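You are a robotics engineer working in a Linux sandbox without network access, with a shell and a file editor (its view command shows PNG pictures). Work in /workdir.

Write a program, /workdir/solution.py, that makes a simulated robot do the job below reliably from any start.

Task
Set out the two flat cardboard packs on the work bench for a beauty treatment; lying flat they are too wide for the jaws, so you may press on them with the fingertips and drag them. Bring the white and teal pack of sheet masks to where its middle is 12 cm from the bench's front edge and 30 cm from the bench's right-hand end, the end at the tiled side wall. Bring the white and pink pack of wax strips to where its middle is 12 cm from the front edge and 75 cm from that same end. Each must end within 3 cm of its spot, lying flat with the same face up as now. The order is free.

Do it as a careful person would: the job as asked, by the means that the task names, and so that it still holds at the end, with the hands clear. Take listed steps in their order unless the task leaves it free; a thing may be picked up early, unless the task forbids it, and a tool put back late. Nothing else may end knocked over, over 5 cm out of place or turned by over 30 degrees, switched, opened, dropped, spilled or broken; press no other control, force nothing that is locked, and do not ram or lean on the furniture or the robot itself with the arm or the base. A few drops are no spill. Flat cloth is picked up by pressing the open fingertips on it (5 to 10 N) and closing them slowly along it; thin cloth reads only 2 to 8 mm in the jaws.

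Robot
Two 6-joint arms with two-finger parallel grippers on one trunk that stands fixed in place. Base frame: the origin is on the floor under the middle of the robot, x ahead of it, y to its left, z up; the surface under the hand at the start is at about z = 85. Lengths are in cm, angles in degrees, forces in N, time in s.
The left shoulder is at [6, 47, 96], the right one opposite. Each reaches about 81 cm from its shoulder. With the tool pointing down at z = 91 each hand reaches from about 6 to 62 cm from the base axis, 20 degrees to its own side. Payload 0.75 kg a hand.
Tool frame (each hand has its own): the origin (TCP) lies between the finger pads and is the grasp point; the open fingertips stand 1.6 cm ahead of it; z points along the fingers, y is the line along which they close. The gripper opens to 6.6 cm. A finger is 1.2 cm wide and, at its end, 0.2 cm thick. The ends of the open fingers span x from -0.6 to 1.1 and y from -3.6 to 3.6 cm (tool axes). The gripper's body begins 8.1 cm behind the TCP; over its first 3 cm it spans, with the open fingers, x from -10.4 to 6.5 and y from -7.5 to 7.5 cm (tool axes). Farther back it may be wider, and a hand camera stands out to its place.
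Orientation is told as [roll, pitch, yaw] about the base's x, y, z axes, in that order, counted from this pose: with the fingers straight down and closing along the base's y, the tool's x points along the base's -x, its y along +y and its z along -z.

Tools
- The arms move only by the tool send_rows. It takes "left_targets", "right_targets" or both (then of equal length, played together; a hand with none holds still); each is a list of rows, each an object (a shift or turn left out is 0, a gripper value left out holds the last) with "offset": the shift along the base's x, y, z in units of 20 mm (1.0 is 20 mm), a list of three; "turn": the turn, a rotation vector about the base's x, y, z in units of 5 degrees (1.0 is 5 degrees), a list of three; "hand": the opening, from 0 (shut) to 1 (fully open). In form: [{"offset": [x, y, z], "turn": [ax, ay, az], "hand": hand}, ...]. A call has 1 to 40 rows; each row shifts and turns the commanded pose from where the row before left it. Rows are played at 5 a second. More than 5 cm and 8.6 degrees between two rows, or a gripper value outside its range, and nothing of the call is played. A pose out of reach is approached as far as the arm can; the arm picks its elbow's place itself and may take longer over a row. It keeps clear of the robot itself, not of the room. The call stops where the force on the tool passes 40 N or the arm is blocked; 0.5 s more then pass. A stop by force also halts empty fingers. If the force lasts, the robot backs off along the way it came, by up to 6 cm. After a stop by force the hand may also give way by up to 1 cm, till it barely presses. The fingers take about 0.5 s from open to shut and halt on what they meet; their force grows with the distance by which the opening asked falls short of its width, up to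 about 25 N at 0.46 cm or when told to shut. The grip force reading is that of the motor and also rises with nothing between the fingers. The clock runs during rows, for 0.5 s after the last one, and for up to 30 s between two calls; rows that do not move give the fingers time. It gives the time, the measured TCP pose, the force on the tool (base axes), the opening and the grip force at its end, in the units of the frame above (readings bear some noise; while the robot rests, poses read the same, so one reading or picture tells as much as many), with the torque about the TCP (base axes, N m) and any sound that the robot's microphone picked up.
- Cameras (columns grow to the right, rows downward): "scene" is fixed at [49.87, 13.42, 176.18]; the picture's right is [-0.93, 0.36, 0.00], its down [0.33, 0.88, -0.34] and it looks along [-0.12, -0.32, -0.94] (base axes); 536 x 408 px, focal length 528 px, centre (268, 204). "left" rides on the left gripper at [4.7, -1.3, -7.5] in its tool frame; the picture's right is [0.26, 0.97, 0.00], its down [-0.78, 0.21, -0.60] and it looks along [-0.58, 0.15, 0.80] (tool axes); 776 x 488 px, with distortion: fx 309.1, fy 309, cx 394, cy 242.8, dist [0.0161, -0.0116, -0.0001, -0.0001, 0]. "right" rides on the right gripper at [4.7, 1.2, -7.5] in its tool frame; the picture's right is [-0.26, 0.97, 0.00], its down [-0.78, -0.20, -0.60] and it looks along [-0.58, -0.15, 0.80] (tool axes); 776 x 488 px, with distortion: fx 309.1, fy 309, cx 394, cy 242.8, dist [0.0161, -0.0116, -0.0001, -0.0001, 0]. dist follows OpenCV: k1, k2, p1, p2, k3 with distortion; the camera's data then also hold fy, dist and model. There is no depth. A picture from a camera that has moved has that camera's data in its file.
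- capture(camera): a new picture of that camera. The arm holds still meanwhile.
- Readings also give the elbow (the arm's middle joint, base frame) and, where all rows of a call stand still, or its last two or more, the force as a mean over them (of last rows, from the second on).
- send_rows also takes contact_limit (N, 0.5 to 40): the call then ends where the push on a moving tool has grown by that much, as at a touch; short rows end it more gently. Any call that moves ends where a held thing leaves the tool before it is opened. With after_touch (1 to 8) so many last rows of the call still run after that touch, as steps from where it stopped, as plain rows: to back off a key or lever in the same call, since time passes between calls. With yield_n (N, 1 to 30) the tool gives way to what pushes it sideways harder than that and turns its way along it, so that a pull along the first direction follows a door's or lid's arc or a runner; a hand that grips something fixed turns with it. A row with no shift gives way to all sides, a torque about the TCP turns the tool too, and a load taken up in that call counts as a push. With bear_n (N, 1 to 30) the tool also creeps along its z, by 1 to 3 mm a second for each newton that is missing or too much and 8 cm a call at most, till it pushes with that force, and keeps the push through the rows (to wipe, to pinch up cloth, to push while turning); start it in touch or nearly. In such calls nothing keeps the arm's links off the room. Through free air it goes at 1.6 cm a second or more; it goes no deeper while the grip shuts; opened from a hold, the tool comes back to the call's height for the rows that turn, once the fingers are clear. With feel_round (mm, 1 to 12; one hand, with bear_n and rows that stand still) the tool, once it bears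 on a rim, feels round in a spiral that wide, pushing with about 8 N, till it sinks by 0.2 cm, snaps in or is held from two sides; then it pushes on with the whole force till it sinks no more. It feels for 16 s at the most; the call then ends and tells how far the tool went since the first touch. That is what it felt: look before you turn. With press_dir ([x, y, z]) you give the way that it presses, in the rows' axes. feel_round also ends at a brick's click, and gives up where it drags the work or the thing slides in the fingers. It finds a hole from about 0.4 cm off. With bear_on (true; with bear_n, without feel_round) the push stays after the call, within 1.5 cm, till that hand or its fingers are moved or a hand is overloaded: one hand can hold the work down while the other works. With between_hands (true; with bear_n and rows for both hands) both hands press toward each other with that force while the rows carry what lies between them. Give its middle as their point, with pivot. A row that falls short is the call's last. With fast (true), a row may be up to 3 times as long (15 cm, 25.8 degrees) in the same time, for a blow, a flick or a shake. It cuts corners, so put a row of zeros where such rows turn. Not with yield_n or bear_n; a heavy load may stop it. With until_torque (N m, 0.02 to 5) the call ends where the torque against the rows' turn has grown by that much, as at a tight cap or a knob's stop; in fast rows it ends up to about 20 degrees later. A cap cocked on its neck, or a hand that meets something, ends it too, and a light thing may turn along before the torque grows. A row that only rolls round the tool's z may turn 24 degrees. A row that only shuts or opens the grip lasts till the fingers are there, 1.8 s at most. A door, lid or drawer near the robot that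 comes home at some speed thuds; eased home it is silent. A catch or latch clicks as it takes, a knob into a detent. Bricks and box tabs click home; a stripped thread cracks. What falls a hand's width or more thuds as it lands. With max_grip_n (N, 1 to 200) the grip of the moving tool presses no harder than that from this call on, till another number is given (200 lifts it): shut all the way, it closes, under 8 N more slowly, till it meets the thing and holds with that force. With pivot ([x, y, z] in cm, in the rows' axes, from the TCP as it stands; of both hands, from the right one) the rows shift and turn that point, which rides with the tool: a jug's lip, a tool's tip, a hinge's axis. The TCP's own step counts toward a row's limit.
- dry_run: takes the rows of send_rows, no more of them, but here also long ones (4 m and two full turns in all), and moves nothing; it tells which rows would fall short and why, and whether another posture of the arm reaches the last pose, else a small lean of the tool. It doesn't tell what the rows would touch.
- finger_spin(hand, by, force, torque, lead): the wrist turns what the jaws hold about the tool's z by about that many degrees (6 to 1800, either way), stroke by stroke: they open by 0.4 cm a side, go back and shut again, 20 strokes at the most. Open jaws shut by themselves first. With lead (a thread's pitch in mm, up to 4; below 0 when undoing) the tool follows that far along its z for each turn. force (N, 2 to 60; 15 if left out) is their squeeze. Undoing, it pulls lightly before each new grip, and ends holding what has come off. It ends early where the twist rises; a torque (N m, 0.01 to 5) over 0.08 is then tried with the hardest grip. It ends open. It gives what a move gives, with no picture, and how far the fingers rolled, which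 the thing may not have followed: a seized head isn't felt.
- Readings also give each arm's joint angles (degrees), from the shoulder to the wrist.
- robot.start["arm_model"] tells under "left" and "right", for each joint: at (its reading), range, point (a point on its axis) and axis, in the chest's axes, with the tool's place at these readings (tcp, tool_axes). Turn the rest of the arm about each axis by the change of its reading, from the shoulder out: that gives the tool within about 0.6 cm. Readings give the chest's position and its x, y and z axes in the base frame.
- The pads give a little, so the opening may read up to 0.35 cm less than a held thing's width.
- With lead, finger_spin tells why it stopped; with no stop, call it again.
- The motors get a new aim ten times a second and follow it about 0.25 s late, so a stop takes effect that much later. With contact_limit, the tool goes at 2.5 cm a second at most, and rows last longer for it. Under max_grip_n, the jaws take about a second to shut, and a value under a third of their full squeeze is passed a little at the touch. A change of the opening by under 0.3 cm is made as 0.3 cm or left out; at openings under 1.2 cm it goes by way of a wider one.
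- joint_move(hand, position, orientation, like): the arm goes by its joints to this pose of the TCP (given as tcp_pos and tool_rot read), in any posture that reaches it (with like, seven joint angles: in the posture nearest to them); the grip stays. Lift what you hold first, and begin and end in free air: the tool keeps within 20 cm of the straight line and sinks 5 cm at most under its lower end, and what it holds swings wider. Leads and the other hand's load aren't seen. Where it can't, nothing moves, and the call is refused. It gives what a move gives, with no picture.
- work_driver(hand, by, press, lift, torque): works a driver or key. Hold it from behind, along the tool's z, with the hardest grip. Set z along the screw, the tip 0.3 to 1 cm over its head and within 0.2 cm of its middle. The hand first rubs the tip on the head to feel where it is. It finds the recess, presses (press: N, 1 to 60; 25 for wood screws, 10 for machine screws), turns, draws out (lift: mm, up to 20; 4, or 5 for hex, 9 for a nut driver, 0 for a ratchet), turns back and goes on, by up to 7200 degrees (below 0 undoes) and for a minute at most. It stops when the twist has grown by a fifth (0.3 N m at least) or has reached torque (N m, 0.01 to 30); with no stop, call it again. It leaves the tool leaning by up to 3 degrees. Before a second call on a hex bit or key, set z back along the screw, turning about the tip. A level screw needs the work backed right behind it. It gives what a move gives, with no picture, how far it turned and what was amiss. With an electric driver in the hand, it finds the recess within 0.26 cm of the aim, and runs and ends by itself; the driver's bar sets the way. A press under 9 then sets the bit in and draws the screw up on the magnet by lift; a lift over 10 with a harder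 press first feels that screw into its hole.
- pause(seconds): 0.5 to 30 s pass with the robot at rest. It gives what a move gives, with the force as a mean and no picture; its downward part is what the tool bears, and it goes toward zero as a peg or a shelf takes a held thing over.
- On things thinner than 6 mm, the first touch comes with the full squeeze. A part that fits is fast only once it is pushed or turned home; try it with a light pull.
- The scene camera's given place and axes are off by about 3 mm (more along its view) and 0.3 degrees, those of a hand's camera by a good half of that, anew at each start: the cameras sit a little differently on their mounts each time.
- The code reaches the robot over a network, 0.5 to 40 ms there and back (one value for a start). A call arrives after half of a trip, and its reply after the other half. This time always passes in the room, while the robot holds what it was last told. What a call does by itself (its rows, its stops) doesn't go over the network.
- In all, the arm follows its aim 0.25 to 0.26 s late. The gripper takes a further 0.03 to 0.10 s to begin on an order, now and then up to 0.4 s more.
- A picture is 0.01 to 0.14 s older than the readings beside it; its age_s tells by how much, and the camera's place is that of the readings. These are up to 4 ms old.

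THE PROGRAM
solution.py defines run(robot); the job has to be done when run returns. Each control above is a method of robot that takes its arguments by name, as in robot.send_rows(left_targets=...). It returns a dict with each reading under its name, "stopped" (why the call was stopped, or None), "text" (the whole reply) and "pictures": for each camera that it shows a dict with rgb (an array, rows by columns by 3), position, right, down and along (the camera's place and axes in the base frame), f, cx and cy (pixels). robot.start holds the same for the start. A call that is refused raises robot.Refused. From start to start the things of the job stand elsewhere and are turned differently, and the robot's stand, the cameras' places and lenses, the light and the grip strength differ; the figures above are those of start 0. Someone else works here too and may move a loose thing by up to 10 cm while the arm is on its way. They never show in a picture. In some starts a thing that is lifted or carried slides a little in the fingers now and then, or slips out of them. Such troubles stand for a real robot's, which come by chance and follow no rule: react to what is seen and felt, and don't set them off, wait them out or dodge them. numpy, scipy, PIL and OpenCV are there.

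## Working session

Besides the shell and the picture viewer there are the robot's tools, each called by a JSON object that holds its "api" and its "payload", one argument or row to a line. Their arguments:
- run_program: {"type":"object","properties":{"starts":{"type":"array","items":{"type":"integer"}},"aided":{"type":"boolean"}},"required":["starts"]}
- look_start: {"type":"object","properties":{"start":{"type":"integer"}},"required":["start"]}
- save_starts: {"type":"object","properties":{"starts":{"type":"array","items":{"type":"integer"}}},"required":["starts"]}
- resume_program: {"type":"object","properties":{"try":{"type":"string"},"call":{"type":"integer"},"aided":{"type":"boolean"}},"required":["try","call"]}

Start 0 reads:
time: 0.0
left_tcp_pos: [28.92, 2.45, 105.83]
left_tool_rot: [0.7, 0.3, -0.1]
left_force: [1.1, 0.3, -0.6]
left_torque: [-0.01, 0.04, -0.01]
left_grip_width: 6.59
left_finger_force: 0.0
left_joint angles: [62.8, 33.4, 0.0, 41.1, 0.0, 106.4, 62.7]
left_elbow: [15.79, 27.91, 117.79]
right_tcp_pos: [27.42, -22.44, 116.03]
right_tool_rot: [-0.4, 0.3, 0.0]
right_force: [0.3, 0.4, 0.6]
right_torque: [0.01, -0.05, 0.01]
right_grip_width: 6.59
right_finger_force: 0.1
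right_joint angles: [48.9, -3.0, 0.0, 74.0, 0.0, 109.5, 48.8]
right_elbow: [8.88, -43.69, 126.3]
chest position: [-0.01, 0.0, 96.01]
chest axes: [[1.0, -0.0002, 0.0], [0.0002, 1.0, 0.0], [0.0, 0.0, 1.0]]
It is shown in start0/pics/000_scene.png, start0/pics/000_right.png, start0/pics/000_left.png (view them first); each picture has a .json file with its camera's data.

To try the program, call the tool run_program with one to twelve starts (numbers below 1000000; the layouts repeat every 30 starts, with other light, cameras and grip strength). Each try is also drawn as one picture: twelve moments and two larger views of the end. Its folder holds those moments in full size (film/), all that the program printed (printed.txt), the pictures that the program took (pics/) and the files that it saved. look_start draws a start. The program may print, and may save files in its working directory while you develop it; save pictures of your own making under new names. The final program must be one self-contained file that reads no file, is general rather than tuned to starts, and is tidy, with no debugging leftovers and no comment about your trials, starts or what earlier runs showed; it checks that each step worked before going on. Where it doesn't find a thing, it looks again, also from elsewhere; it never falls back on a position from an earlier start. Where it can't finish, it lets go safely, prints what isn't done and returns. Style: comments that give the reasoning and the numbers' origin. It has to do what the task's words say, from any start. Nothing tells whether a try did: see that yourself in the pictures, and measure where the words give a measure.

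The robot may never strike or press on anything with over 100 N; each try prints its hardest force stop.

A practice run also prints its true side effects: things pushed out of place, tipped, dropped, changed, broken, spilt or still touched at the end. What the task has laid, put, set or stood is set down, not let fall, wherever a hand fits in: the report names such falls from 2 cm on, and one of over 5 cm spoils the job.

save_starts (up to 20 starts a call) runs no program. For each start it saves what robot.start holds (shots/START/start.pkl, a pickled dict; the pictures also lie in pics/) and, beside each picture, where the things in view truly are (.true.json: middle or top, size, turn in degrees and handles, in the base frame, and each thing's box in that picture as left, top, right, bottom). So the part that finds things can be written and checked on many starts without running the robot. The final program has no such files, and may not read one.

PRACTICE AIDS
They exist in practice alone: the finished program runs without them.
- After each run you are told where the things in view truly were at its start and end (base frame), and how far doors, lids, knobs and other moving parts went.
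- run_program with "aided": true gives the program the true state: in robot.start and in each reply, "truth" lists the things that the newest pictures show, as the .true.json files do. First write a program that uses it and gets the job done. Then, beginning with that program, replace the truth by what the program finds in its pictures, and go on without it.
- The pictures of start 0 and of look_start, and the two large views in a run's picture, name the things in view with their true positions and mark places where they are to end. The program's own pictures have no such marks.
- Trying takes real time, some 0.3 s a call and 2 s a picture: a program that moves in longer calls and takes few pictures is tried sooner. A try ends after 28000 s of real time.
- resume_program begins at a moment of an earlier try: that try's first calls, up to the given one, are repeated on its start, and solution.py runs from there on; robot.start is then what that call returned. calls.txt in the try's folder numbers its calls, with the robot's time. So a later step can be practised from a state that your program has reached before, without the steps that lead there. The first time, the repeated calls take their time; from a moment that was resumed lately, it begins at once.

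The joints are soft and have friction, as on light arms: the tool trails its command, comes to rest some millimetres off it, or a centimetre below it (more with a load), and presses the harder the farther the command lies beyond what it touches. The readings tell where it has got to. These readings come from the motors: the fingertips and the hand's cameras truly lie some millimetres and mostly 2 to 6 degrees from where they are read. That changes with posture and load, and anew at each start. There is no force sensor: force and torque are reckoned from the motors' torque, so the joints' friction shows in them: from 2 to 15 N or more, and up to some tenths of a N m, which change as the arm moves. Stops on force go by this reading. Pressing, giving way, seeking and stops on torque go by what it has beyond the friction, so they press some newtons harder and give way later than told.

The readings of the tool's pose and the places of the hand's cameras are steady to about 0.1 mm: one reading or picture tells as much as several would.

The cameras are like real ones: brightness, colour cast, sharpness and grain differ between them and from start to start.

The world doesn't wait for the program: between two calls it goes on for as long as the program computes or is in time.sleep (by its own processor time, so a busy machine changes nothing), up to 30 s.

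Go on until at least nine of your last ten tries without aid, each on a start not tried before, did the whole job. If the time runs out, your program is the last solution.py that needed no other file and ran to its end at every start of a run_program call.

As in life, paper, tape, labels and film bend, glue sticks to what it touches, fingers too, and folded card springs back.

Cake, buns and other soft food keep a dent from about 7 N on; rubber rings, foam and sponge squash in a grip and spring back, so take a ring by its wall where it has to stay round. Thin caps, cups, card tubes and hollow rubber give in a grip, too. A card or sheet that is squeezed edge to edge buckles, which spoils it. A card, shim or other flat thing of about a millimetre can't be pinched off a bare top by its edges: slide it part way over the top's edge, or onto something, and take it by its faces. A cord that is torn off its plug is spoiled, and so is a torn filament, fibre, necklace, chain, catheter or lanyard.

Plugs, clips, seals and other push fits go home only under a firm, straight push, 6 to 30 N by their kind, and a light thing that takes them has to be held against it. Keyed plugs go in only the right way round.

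```bash
cd /workdir; ls -laR . | head -50; cat start0/pics/*.json
```

```text
.:
total 16
drwxr-xr-x  4 agent agent 4096 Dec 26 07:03 .
drwxr-xr-x 22 root  root  4096 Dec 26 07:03 ..
drwxr-xr-x  2 agent agent 4096 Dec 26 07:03 pics
drwxr-xr-x  3 agent agent 4096 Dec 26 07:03 start0

./pics:
total 8
drwxr-xr-x 2 agent agent 4096 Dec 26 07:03 .
drwxr-xr-x 4 agent agent 4096 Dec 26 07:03 ..

./start0:
total 12
drwxr-xr-x 3 agent agent 4096 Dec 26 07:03 .
drwxr-xr-x 4 agent agent 4096 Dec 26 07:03 ..
drwxr-xr-x 2 agent agent 4096 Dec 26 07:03 pics

./start0/pics:
total 1344
drwxr-xr-x 2 agent agent   4096 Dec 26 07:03 .
drwxr-xr-x 3 agent agent   4096 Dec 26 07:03 ..
-rw-r--r-- 1 agent agent    274 Jan  1  1970 000_left.json
-rw-r--r-- 1 agent agent 523159 Jan  1  1970 000_left.png
-rw-r--r-- 1 agent agent    278 Jan  1  1970 000_right.json
-rw-r--r-- 1 agent agent 468361 Jan  1  1970 000_right.png
-rw-r--r-- 1 agent agent    195 Jan  1  1970 000_scene.json
-rw-r--r-- 1 agent agent 358145 Jan  1  1970 000_scene.png
{"position": [24.3, 1.13, 113.45], "right": [-0.2556, 0.9667, 0.0137], "down": [0.7792, 0.1976, 0.5949], "along": [0.5724, 0.1627, -0.8037], "f": 309.1, "cx": 394.0, "cy": 242.8, "fy": 309.0, "dist": [0.0161, -0.0116, -0.0001, -0.0001, 0], "model": "radial", "age_s": 0.043}{"position": [22.79, -21.14, 123.55], "right": [0.2545, 0.9671, -0.0087], "down": [0.7791, -0.1997, 0.5941], "along": [0.5727, -0.158, -0.8043], "f": 309.1, "cx": 394.0, "cy": 242.8, "fy": 309.0, "dist": [0.0161, -0.0116, -0.0001, -0.0001, 0], "model": "radial", "age_s": 0.015}{"position": [49.87, 13.42, 176.18], "right": [-0.9347, 0.3554, 0.0], "down": [0.3336, 0.8773, -0.345], "along": [-0.1226, -0.3224, -0.9386], "f": 528.5, "cx": 268.0, "cy": 204.0, "age_s": 0.097}
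```

View /workdir/start0/pics/000_scene.png

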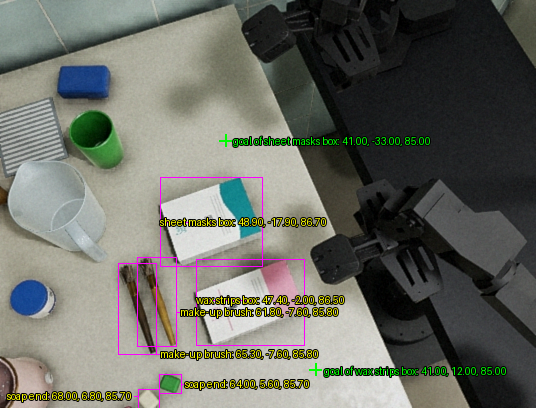

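View /workdir/start0/pics/000_right.png

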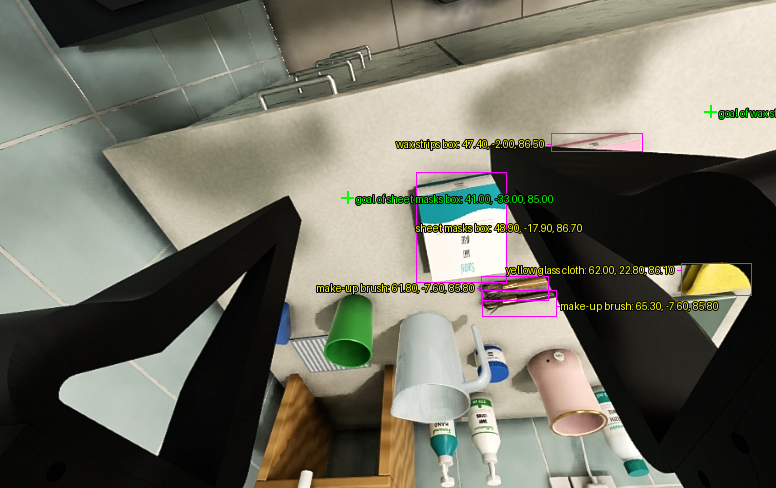

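View /workdir/start0/pics/000_left.png

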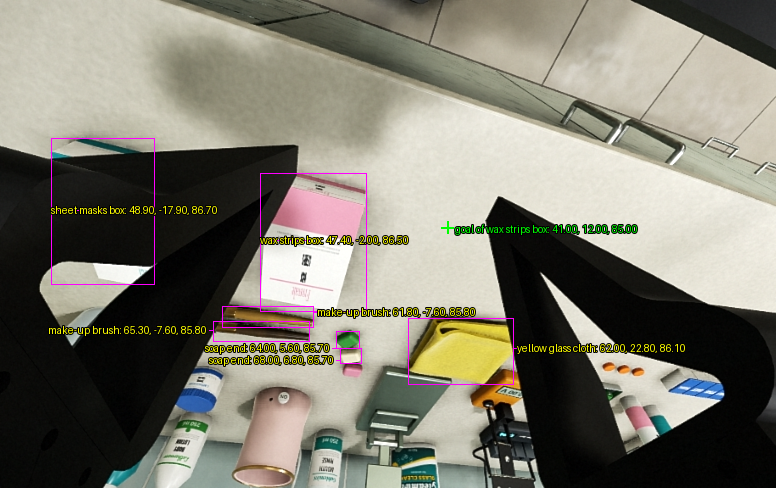

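{"api": "save_starts", "payload": {
  "starts": [0,1,2,3,4,5,6,7,8,9,10,11,12,13,14,15,16,17,18,19]
}}

```text
shots/0: start.pkl, pics/000_scene.true.json, pics/000_right.true.json, pics/000_left.true.json
shots/1: start.pkl, pics/000_scene.true.json, pics/000_right.true.json, pics/000_left.true.json
shots/2: start.pkl, pics/000_scene.true.json, pics/000_right.true.json, pics/000_left.true.json
shots/3: start.pkl, pics/000_scene.true.json, pics/000_right.true.json, pics/000_left.true.json
shots/4: start.pkl, pics/000_scene.true.json, pics/000_right.true.json, pics/000_left.true.json
shots/5: start.pkl, pics/000_scene.true.json, pics/000_right.true.json, pics/000_left.true.json
shots/6: start.pkl, pics/000_scene.true.json, pics/000_right.true.json, pics/000_left.true.json
shots/7: start.pkl, pics/000_scene.true.json, pics/000_right.true.json, pics/000_left.true.json
shots/8: start.pkl, pics/000_scene.true.json, pics/000_right.true.json, pics/000_left.true.json
shots/9: start.pkl, pics/000_scene.true.json, pics/000_right.true.json, pics/000_left.true.json
shots/10: start.pkl, pics/000_scene.true.json, pics/000_right.true.json, pics/000_left.true.json
shots/11: start.pkl, pics/000_scene.true.json, pics/000_right.true.json, pics/000_left.true.json
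shots/12: start.pkl, pics/000_scene.true.json, pics/000_right.true.json, pics/000_left.true.json
shots/13: start.pkl, pics/000_scene.true.json, pics/000_right.true.json, pics/000_left.true.json
shots/14: start.pkl, pics/000_scene.true.json, pics/000_right.true.json, pics/000_left.true.json
shots/15: start.pkl, pics/000_scene.true.json, pics/000_right.true.json, pics/000_left.true.json
shots/16: start.pkl, pics/000_scene.true.json, pics/000_right.true.json, pics/000_left.true.json
shots/17: start.pkl, pics/000_scene.true.json, pics/000_right.true.json, pics/000_left.true.json
shots/18: start.pkl, pics/000_scene.true.json, pics/000_right.true.json, pics/000_left.true.json
shots/19: start.pkl, pics/000_scene.true.json, pics/000_right.true.json, pics/000_left.true.json
```

```bash
cd /workdir; ls shots/0 shots/0/pics; cat shots/0/pics/000_scene.true.json; echo; python3 -c "
import pickle
d=pickle.load(open('shots/0/start.pkl','rb'))
for k,v in d.items():
    if k=='pictures':
        for c,p in v.items(): print(c,{a:(b if a!='rgb' else b.shape) for a,b in p.items()})
    else: print(k,v)
"; nproc; python3 -V; pip list 2>/dev/null
```

```text
shots/0:
pics
start.pkl

shots/0/pics:
000_left.json
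000_left.png
000_left.true.json
000_right.json
000_right.png
000_right.true.json
000_scene.json
000_scene.png
000_scene.true.json
{"time_s": 0.0, "things": [{"name": "sheet masks box", "centre": [48.9, -17.9, 86.7], "size": [11.0, 15.0, 3.5], "yaw": -90.0, "tilt": 0, "foot_top_z": [85.0, 88.5], "box": [160, 177, 262, 266]}, {"name": "wax strips box", "centre": [47.4, -2.0, 86.5], "size": [9.0, 16.0, 3.0], "yaw": -90.0, "tilt": 0, "foot_top_z": [85.0, 88.0], "box": [196, 259, 304, 345]}, {"name": "make-up brush", "centre": [61.8, -7.6, 85.8], "size": [2.4, 2.4, 15.2], "yaw": -174.0, "tilt": 88, "foot_top_z": [84.0, 87.7], "box": [137, 257, 176, 346]}, {"name": "soap end", "centre": [64.0, 5.6, 85.7], "size": [3.0, 2.4, 1.4], "yaw": -40.0, "tilt": 0, "foot_top_z": [85.0, 86.4], "box": [159, 374, 181, 393]}, {"name": "make-up brush", "centre": [65.3, -7.6, 85.8], "size": [2.4, 2.4, 15.2], "yaw": -174.0, "tilt": 88, "foot_top_z": [84.0, 87.7], "box": [118, 263, 156, 354]}, {"name": "yellow glass cloth", "centre": [62.0, 22.8, 86.1], "corners": [[68.2, 16.5, 85.5], [68.9, 29.3, 85.9], [54.1, 27.7, 86.0], [55.7, 16.4, 87.7]], "top_z": 88.4, "own_corners": [[56.1, 29.6, 85.3], [55.6, 28.5, 85.8], [54.1, 27.7, 86.0], [56.3, 29.6, 86.8]], "lies_open": 0.29}, {"name": "soap end", "centre": [68.0, 6.8, 85.7], "size": [3.0, 2.4, 1.4], "yaw": -65.0, "tilt": 0, "foot_top_z": [85.0, 86.4], "box": [138, 389, 159, 408]}]}
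stopped None
text time: 0.0
left_tcp_pos: [28.92, 2.45, 105.83]
left_tool_rot: [0.7, 0.3, -0.1]
left_force: [1.1, 0.3, -0.6]
left_torque: [-0.01, 0.04, -0.01]
left_grip_width: 6.59
left_finger_force: 0.0
left_joint angles: [62.8, 33.4, 0.0, 41.1, 0.0, 106.4, 62.7]
left_elbow: [15.79, 27.91, 117.79]
right_tcp_pos: [27.42, -22.44, 116.03]
right_tool_rot: [-0.4, 0.3, 0.0]
right_force: [0.3, 0.4, 0.6]
right_torque: [0.01, -0.05, 0.01]
right_grip_width: 6.59
right_finger_force: 0.1
right_joint angles: [48.9, -3.0, 0.0, 74.0, 0.0, 109.5, 48.8]
right_elbow: [8.88, -43.69, 126.3]
chest position: [-0.01, 0.0, 96.01]
chest axes: [[1.0, -0.0002, 0.0], [0.0002, 1.0, 0.0], [0.0, 0.0, 1.0]]
time 0.0
left_tcp_pos [28.92, 2.45, 105.83]
left_tool_rot [0.7, 0.3, -0.1]
left_force [1.1, 0.3, -0.6]
left_torque [-0.01, 0.04, -0.01]
left_grip_width 6.59
left_finger_force 0.0
left_joint angles [62.8, 33.4, 0.0, 41.1, 0.0, 106.4, 62.7]
left_elbow [15.79, 27.91, 117.79]
right_tcp_pos [27.42, -22.44, 116.03]
right_tool_rot [-0.4, 0.3, 0.0]
right_force [0.3, 0.4, 0.6]
right_torque [0.01, -0.05, 0.01]
right_grip_width 6.59
right_finger_force 0.1
right_joint angles [48.9, -3.0, 0.0, 74.0, 0.0, 109.5, 48.8]
right_elbow [8.88, -43.69, 126.3]
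chest position [-0.01, 0.0, 96.01]
chest axes [[1.0, -0.0002, 0.0], [0.0002, 1.0, 0.0], [0.0, 0.0, 1.0]]
scene {'position': array([ 49.87,  13.42, 176.18]), 'right': array([-0.9347,  0.3554,  0.    ]), 'down': array([ 0.3336,  0.8773, -0.345 ]), 'along': array([-0.1226, -0.3224, -0.9386]), 'f': 528.5, 'cx': 268.0, 'cy': 204.0, 'age_s': 0.097, 'rgb': (408, 536, 3)}
right {'position': array([ 22.79, -21.14, 123.55]), 'right': array([ 0.2545,  0.9671, -0.0087]), 'down': array([ 0.7791, -0.1997,  0.5941]), 'along': array([ 0.5727, -0.158 , -0.8043]), 'f': 309.1, 'cx': 394.0, 'cy': 242.8, 'fy': 309.0, 'dist': array([ 0.0161, -0.0116, -0.0001, -0.0001,  0.    ]), 'model': 'radial', 'age_s': 0.015, 'rgb': (488, 776, 3)}
left {'position': array([ 24.3 ,   1.13, 113.45]), 'right': array([-0.2556,  0.9667,  0.0137]), 'down': array([0.7792, 0.1976, 0.5949]), 'along': array([ 0.5724,  0.1627, -0.8037]), 'f': 309.1, 'cx': 394.0, 'cy': 242.8, 'fy': 309.0, 'dist': array([ 0.0161, -0.0116, -0.0001, -0.0001,  0.    ]), 'model': 'radial', 'age_s': 0.043, 'rgb': (488, 776, 3)}
arm_model {'left': {'at': [62.79, 33.4, 0.0, 41.06, -0.01, 106.36, 62.68], 'range': [[-175.0, 175.0], [-104.0, 70.0], [0.0, 0.0], [2.0, 178.0], [-175.0, 175.0], [-105.0, 126.0], [-175.0, 175.0]], 'point': [[6.0, 47.0, -4.81], [6.0, 47.0, 0.0], [6.0, 47.0, 0.0], [15.82, 27.89, 21.77], [24.63, 10.75, 27.12], [29.04, 2.18, 29.8], [28.97, 2.32, 19.33]], 'axis': [[0.0, 0.0, -1.0], [0.8894, 0.4572, 0.0], [0.0, 0.0, 0.0], [0.8894, 0.4572, 0.0], [-0.4405, 0.8569, -0.2678], [0.8893, 0.4572, 0.0002], [0.0064, -0.0129, 0.9999]], 'slides': [False, False, False, False, False, False, False], 'tcp': [28.92, 2.44, 9.83], 'tool_axes': [[-1.0, 0.0012, 0.0056], [0.0013, 0.9999, 0.0129], [-0.0056, 0.0129, -0.9999]]}, 'right': {'at': [48.94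, -2.96, 0.0, 74.02, -0.01, 109.49, 48.85], 'range': [[-175.0, 175.0], [-104.0, 70.0], [0.0, 0.0], [2.0, 178.0], [-175.0, 175.0], [-105.0, 126.0], [-175.0, 175.0]], 'point': [[6.0, -47.0, -4.8], [6.0, -47.0, 0.0], [6.0, -47.0, 0.0], [8.89, -43.68, 30.27], [21.32, -29.42, 36.76], [27.53, -22.29, 40.0], [27.47, -22.37, 29.53]], 'axis': [[0.0, 0.0, 1.0], [-0.754, 0.6569, 0.0], [0.0, 0.0, 0.0], [-0.754, 0.6569, 0.0], [0.6214, 0.7132, 0.3245], [-0.7539, 0.657, -0.0002], [-0.0062, -0.0075, -1.0]], 'slides': [False, False, False, False, False, False, False], 'tcp': [27.41, -22.44, 20.03], 'tool_axes': [[-1.0, -0.0006, 0.0054], [-0.0007, 1.0, -0.0075], [-0.0054, -0.0075, -1.0]]}}
2
Python 3.13.15
```

{"api": "save_starts", "payload": {
  "starts": [20,21,22,23,24,25,26,27,28,29,30,31,32,33,34,35,36,37,38,39]
}}

```text
shots/20: start.pkl, pics/000_scene.true.json, pics/000_right.true.json, pics/000_left.true.json
shots/21: start.pkl, pics/000_scene.true.json, pics/000_right.true.json, pics/000_left.true.json
shots/22: start.pkl, pics/000_scene.true.json, pics/000_right.true.json, pics/000_left.true.json
shots/23: start.pkl, pics/000_scene.true.json, pics/000_right.true.json, pics/000_left.true.json
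shots/24: start.pkl, pics/000_scene.true.json, pics/000_right.true.json, pics/000_left.true.json
shots/25: start.pkl, pics/000_scene.true.json, pics/000_right.true.json, pics/000_left.true.json
shots/26: start.pkl, pics/000_scene.true.json, pics/000_right.true.json, pics/000_left.true.json
shots/27: start.pkl, pics/000_scene.true.json, pics/000_right.true.json, pics/000_left.true.json
shots/28: start.pkl, pics/000_scene.true.json, pics/000_right.true.json, pics/000_left.true.json
shots/29: start.pkl, pics/000_scene.true.json, pics/000_right.true.json, pics/000_left.true.json
shots/30: start.pkl, pics/000_scene.true.json, pics/000_right.true.json, pics/000_left.true.json
shots/31: start.pkl, pics/000_scene.true.json, pics/000_right.true.json, pics/000_left.true.json
shots/32: start.pkl, pics/000_scene.true.json, pics/000_right.true.json, pics/000_left.true.json
shots/33: start.pkl, pics/000_scene.true.json, pics/000_right.true.json, pics/000_left.true.json
shots/34: start.pkl, pics/000_scene.true.json, pics/000_right.true.json, pics/000_left.true.json
shots/35: start.pkl, pics/000_scene.true.json, pics/000_right.true.json, pics/000_left.true.json
shots/36: start.pkl, pics/000_scene.true.json, pics/000_right.true.json, pics/000_left.true.json
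shots/37: start.pkl, pics/000_scene.true.json, pics/000_right.true.json, pics/000_left.true.json
shots/38: start.pkl, pics/000_scene.true.json, pics/000_right.true.json, pics/000_left.true.json
shots/39: start.pkl, pics/000_scene.true.json, pics/000_right.true.json, pics/000_left.true.json
```

```bash
cd /workdir; cat > /tmp/mont.py <<'E'
import sys, cv2, numpy as np
def mont(files,out,cols,scale=1.0,labels=None):
    ims=[]
    for i,f in enumerate(files):
        im=cv2.imread(f) if isinstance(f,str) else f
        im=cv2.resize(im,None,fx=scale,fy=scale,interpolation=cv2.INTER_AREA if scale<1 else cv2.INTER_CUBIC)
        if labels: cv2.putText(im,str(labels[i]),(4,18),0,0.6,(0,0,255),2)
        ims.append(im)
    h=max(i.shape[0] for i in ims); w=max(i.shape[1] for i in ims)
    rows=(len(ims)+cols-1)//cols
    M=np.zeros((rows*h,cols*w,3),np.uint8)
    for i,im in enumerate(ims):
        M[i//cols*h:i//cols*h+im.shape[0], i%cols*w:i%cols*w+im.shape[1]]=im
    cv2.imwrite(out,M)
E
cp /tmp/mont.py /workdir/mont.py
python3 -c "
from mont import mont
for k in range(2):
    r=range(k*15,k*15+15)
    mont([f'shots/{i}/pics/000_scene.png' for i in r],f'/tmp/m{k}.png',4,0.9,list(r))
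"
python3 -c "
import json,pickle,numpy as np
for i in range(40):
    d=pickle.load(open(f'shots/{i}/start.pkl','rb'))
    T={}
    for c in ['scene','left','right']:
        for t in json.load(open(f'shots/{i}/pics/000_{c}.true.json'))['things']:
            if 'box' in t['name']: T[t['name']]=t
    s=d['pictures']['scene']
    print(i,[(k[:3],t['centre'],t['size'],t['yaw']) for k,t in sorted(T.items())],s['position'],s['f'],s['rgb'].shape[:2])
"
```

```text
0 [('she', [48.9, -17.9, 86.7], [11.0, 15.0, 3.5], -90.0), ('wax', [47.4, -2.0, 86.5], [9.0, 16.0, 3.0], -90.0)] [ 49.87  13.42 176.18] 528.5 (408, 536)
1 [('she', [45.3, -18.0, 86.7], [11.0, 15.0, 3.5], -90.0), ('wax', [47.9, -4.6, 86.5], [9.0, 16.0, 3.0], -90.0)] [ 35.01 -14.21 178.32] 428.9 (408, 536)
2 [('she', [42.7, -21.3, 86.7], [11.0, 15.0, 3.5], -90.0), ('wax', [45.1, 0.4, 86.5], [9.0, 16.0, 3.0], -90.0)] [ 45.55  -4.54 178.73] 526.5 (408, 536)
3 [('she', [37.3, -17.9, 86.7], [11.0, 15.0, 3.5], -90.0), ('wax', [42.1, 0.2, 86.5], [9.0, 16.0, 3.0], -90.0)] [ 38.28 -18.49 176.59] 441.3 (408, 536)
4 [('she', [52.6, -23.9, 86.7], [11.0, 15.0, 3.5], -90.0), ('wax', [54.1, -2.9, 86.5], [9.0, 16.0, 3.0], -90.0)] [ 56.76   8.55 177.58] 530.5 (408, 536)
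5 [('she', [53.6, -23.8, 86.7], [11.0, 15.0, 3.5], -90.0), ('wax', [41.3, 2.7, 86.5], [9.0, 16.0, 3.0], -90.0)] [ 42.35 -35.72 175.91] 439.0 (408, 536)
6 [('she', [37.8, -23.6, 86.7], [11.0, 15.0, 3.5], -90.0), ('wax', [50.4, -7.1, 86.5], [9.0, 16.0, 3.0], -90.0)] [ 53.64   6.83 177.47] 524.6 (408, 536)
7 [('she', [44.0, -22.4, 86.7], [11.0, 15.0, 3.5], -90.0), ('wax', [40.7, -9.8, 86.5], [9.0, 16.0, 3.0], -90.0)] [ 54.28  -9.12 176.49] 560.5 (408, 536)
8 [('she', [50.5, -16.8, 86.7], [11.0, 15.0, 3.5], -90.0), ('wax', [48.3, 6.1, 86.5], [9.0, 16.0, 3.0], -90.0)] [ 71.63  19.28 206.22] 560.5 (408, 536)
9 [('she', [34.4, -18.7, 86.7], [11.0, 15.0, 3.5], -90.0), ('wax', [49.6, -5.0, 86.5], [9.0, 16.0, 3.0], -90.0)] [ 21.82  11.67 175.83] 386.1 (408, 536)
10 [('she', [42.9, -23.3, 86.7], [11.0, 15.0, 3.5], -90.0), ('wax', [53.2, -11.0, 86.5], [9.0, 16.0, 3.0], -90.0)] [ 64.15 -17.11 176.33] 514.9 (408, 536)
11 [('she', [48.6, -24.7, 86.7], [11.0, 15.0, 3.5], -90.0), ('wax', [53.4, 9.9, 86.5], [9.0, 16.0, 3.0], -90.0)] [ 75.32 -17.91 212.03] 560.5 (408, 536)
12 [('she', [43.7, -21.5, 86.7], [11.0, 15.0, 3.5], -90.0), ('wax', [36.8, -4.8, 86.5], [9.0, 16.0, 3.0], -90.0)] [ 59.93  -6.8  173.08] 560.5 (408, 536)
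13 [('she', [55.2, -29.1, 86.7], [11.0, 15.0, 3.5], -90.0), ('wax', [47.8, 3.0, 86.5], [9.0, 16.0, 3.0], -90.0)] [ 41.37   4.79 182.3 ] 522.0 (408, 536)
14 [('she', [38.0, -17.8, 86.7], [11.0, 15.0, 3.5], -90.0), ('wax', [44.9, 0.7, 86.5], [9.0, 16.0, 3.0], -90.0)] [ 32.76   5.   177.4 ] 481.7 (408, 536)
15 [('she', [52.8, -12.4, 86.7], [11.0, 15.0, 3.5], -90.0), ('wax', [44.3, 2.7, 86.5], [9.0, 16.0, 3.0], -90.0)] [ 48.81 -20.   177.51] 471.1 (408, 536)
16 [('she', [39.7, -22.9, 86.7], [11.0, 15.0, 3.5], -90.0), ('wax', [44.6, 5.0, 86.5], [9.0, 16.0, 3.0], -90.0)] [ 34.92  14.21 176.49] 503.2 (408, 536)
17 [('she', [53.0, -25.4, 86.7], [11.0, 15.0, 3.5], -90.0), ('wax', [51.5, -13.8, 86.5], [9.0, 16.0, 3.0], -90.0)] [4.5980e+01 1.5000e-01 1.8076e+02] 520.1 (408, 536)
18 [('she', [45.7, -30.0, 86.7], [11.0, 15.0, 3.5], -90.0), ('wax', [47.8, -8.4, 86.5], [9.0, 16.0, 3.0], -90.0)] [ 39.14   7.16 179.2 ] 560.5 (408, 536)
19 [('she', [36.9, -20.9, 86.7], [11.0, 15.0, 3.5], -90.0), ('wax', [40.6, -2.8, 86.5], [9.0, 16.0, 3.0], -90.0)] [ 47.87  -7.74 176.16] 560.5 (408, 536)
20 [('she', [40.5, -25.7, 86.7], [11.0, 15.0, 3.5], -90.0), ('wax', [49.7, -1.0, 86.5], [9.0, 16.0, 3.0], -90.0)] [ 22.44 -26.5  212.99] 560.5 (408, 536)
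21 [('she', [49.8, -23.4, 86.7], [11.0, 15.0, 3.5], -90.0), ('wax', [50.0, -3.4, 86.5], [9.0, 16.0, 3.0], -90.0)] [ 62.92 -15.8  177.56] 560.5 (408, 536)
22 [('she', [43.3, -20.5, 86.7], [11.0, 15.0, 3.5], -90.0), ('wax', [34.5, -7.3, 86.5], [9.0, 16.0, 3.0], -90.0)] [ 59.02 -10.95 172.81] 533.6 (408, 536)
23 [('she', [49.2, -18.8, 86.7], [11.0, 15.0, 3.5], -90.0), ('wax', [48.1, 9.6, 86.5], [9.0, 16.0, 3.0], -90.0)] [ 70.8  -37.85 206.59] 560.5 (408, 536)
24 [('she', [53.3, -28.9, 86.7], [11.0, 15.0, 3.5], -90.0), ('wax', [49.0, -13.2, 86.5], [9.0, 16.0, 3.0], -90.0)] [ 58.74  14.54 175.06] 546.2 (408, 536)
25 [('she', [49.2, -16.4, 86.7], [11.0, 15.0, 3.5], -90.0), ('wax', [45.1, -1.9, 86.5], [9.0, 16.0, 3.0], -90.0)] [ 60.54 -22.38 175.17] 460.5 (408, 536)
26 [('she', [47.9, -30.8, 86.7], [11.0, 15.0, 3.5], -90.0), ('wax', [38.6, -15.7, 86.5], [9.0, 16.0, 3.0], -90.0)] [ 63.71 -21.54 176.3 ] 521.8 (408, 536)
27 [('she', [38.2, -26.1, 86.7], [11.0, 15.0, 3.5], -90.0), ('wax', [49.1, 6.4, 86.5], [9.0, 16.0, 3.0], -90.0)] [ 27.93  -4.38 179.25] 386.2 (408, 536)
28 [('she', [52.9, -27.5, 86.7], [11.0, 15.0, 3.5], -90.0), ('wax', [40.9, -5.7, 86.5], [9.0, 16.0, 3.0], -90.0)] [ 60.96  -8.75 180.91] 560.5 (408, 536)
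29 [('she', [43.5, -30.1, 86.7], [11.0, 15.0, 3.5], -90.0), ('wax', [50.1, -10.5, 86.5], [9.0, 16.0, 3.0], -90.0), ('wee', [64.5, 66.5, 86.0], [20.3, 4.0, 2.0], -90.0)] [ 51.89  35.17 185.79] 560.5 (408, 536)
30 [('she', [48.9, -17.9, 86.7], [11.0, 15.0, 3.5], -90.0), ('wax', [47.4, -2.0, 86.5], [9.0, 16.0, 3.0], -90.0)] [ 53.52   3.2  177.65] 511.6 (408, 536)
31 [('she', [45.3, -18.0, 86.7], [11.0, 15.0, 3.5], -90.0), ('wax', [47.9, -4.6, 86.5], [9.0, 16.0, 3.0], -90.0)] [ 34.64 -18.1  177.86] 446.5 (408, 536)
32 [('she', [42.7, -21.3, 86.7], [11.0, 15.0, 3.5], -90.0), ('wax', [45.1, 0.4, 86.5], [9.0, 16.0, 3.0], -90.0)] [ 36.46  20.56 174.22] 508.9 (408, 536)
33 [('she', [37.3, -17.9, 86.7], [11.0, 15.0, 3.5], -90.0), ('wax', [42.1, 0.2, 86.5], [9.0, 16.0, 3.0], -90.0)] [ 53.77 -22.44 172.79] 519.0 (408, 536)
34 [('she', [52.6, -23.9, 86.7], [11.0, 15.0, 3.5], -90.0), ('wax', [54.1, -2.9, 86.5], [9.0, 16.0, 3.0], -90.0)] [ 69.28 -13.49 175.53] 560.5 (408, 536)
35 [('she', [53.6, -23.8, 86.7], [11.0, 15.0, 3.5], -90.0), ('wax', [41.3, 2.7, 86.5], [9.0, 16.0, 3.0], -90.0)] [ 58.33  -2.08 178.48] 560.5 (408, 536)
36 [('she', [37.8, -23.6, 86.7], [11.0, 15.0, 3.5], -90.0), ('wax', [50.4, -7.1, 86.5], [9.0, 16.0, 3.0], -90.0)] [6.5290e+01 7.0000e-02 1.7473e+02] 520.0 (408, 536)
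37 [('she', [44.0, -22.4, 86.7], [11.0, 15.0, 3.5], -90.0), ('wax', [40.7, -9.8, 86.5], [9.0, 16.0, 3.0], -90.0)] [ 57.62 -25.35 174.16] 490.0 (408, 536)
38 [('she', [50.5, -16.8, 86.7], [11.0, 15.0, 3.5], -90.0), ('wax', [48.3, 6.1, 86.5], [9.0, 16.0, 3.0], -90.0)] [ 42.56 -37.   174.74] 457.0 (408, 536)
39 [('she', [34.4, -18.7, 86.7], [11.0, 15.0, 3.5], -90.0), ('wax', [49.6, -5.0, 86.5], [9.0, 16.0, 3.0], -90.0)] [ 28.2  -24.6  177.92] 481.9 (408, 536)
```

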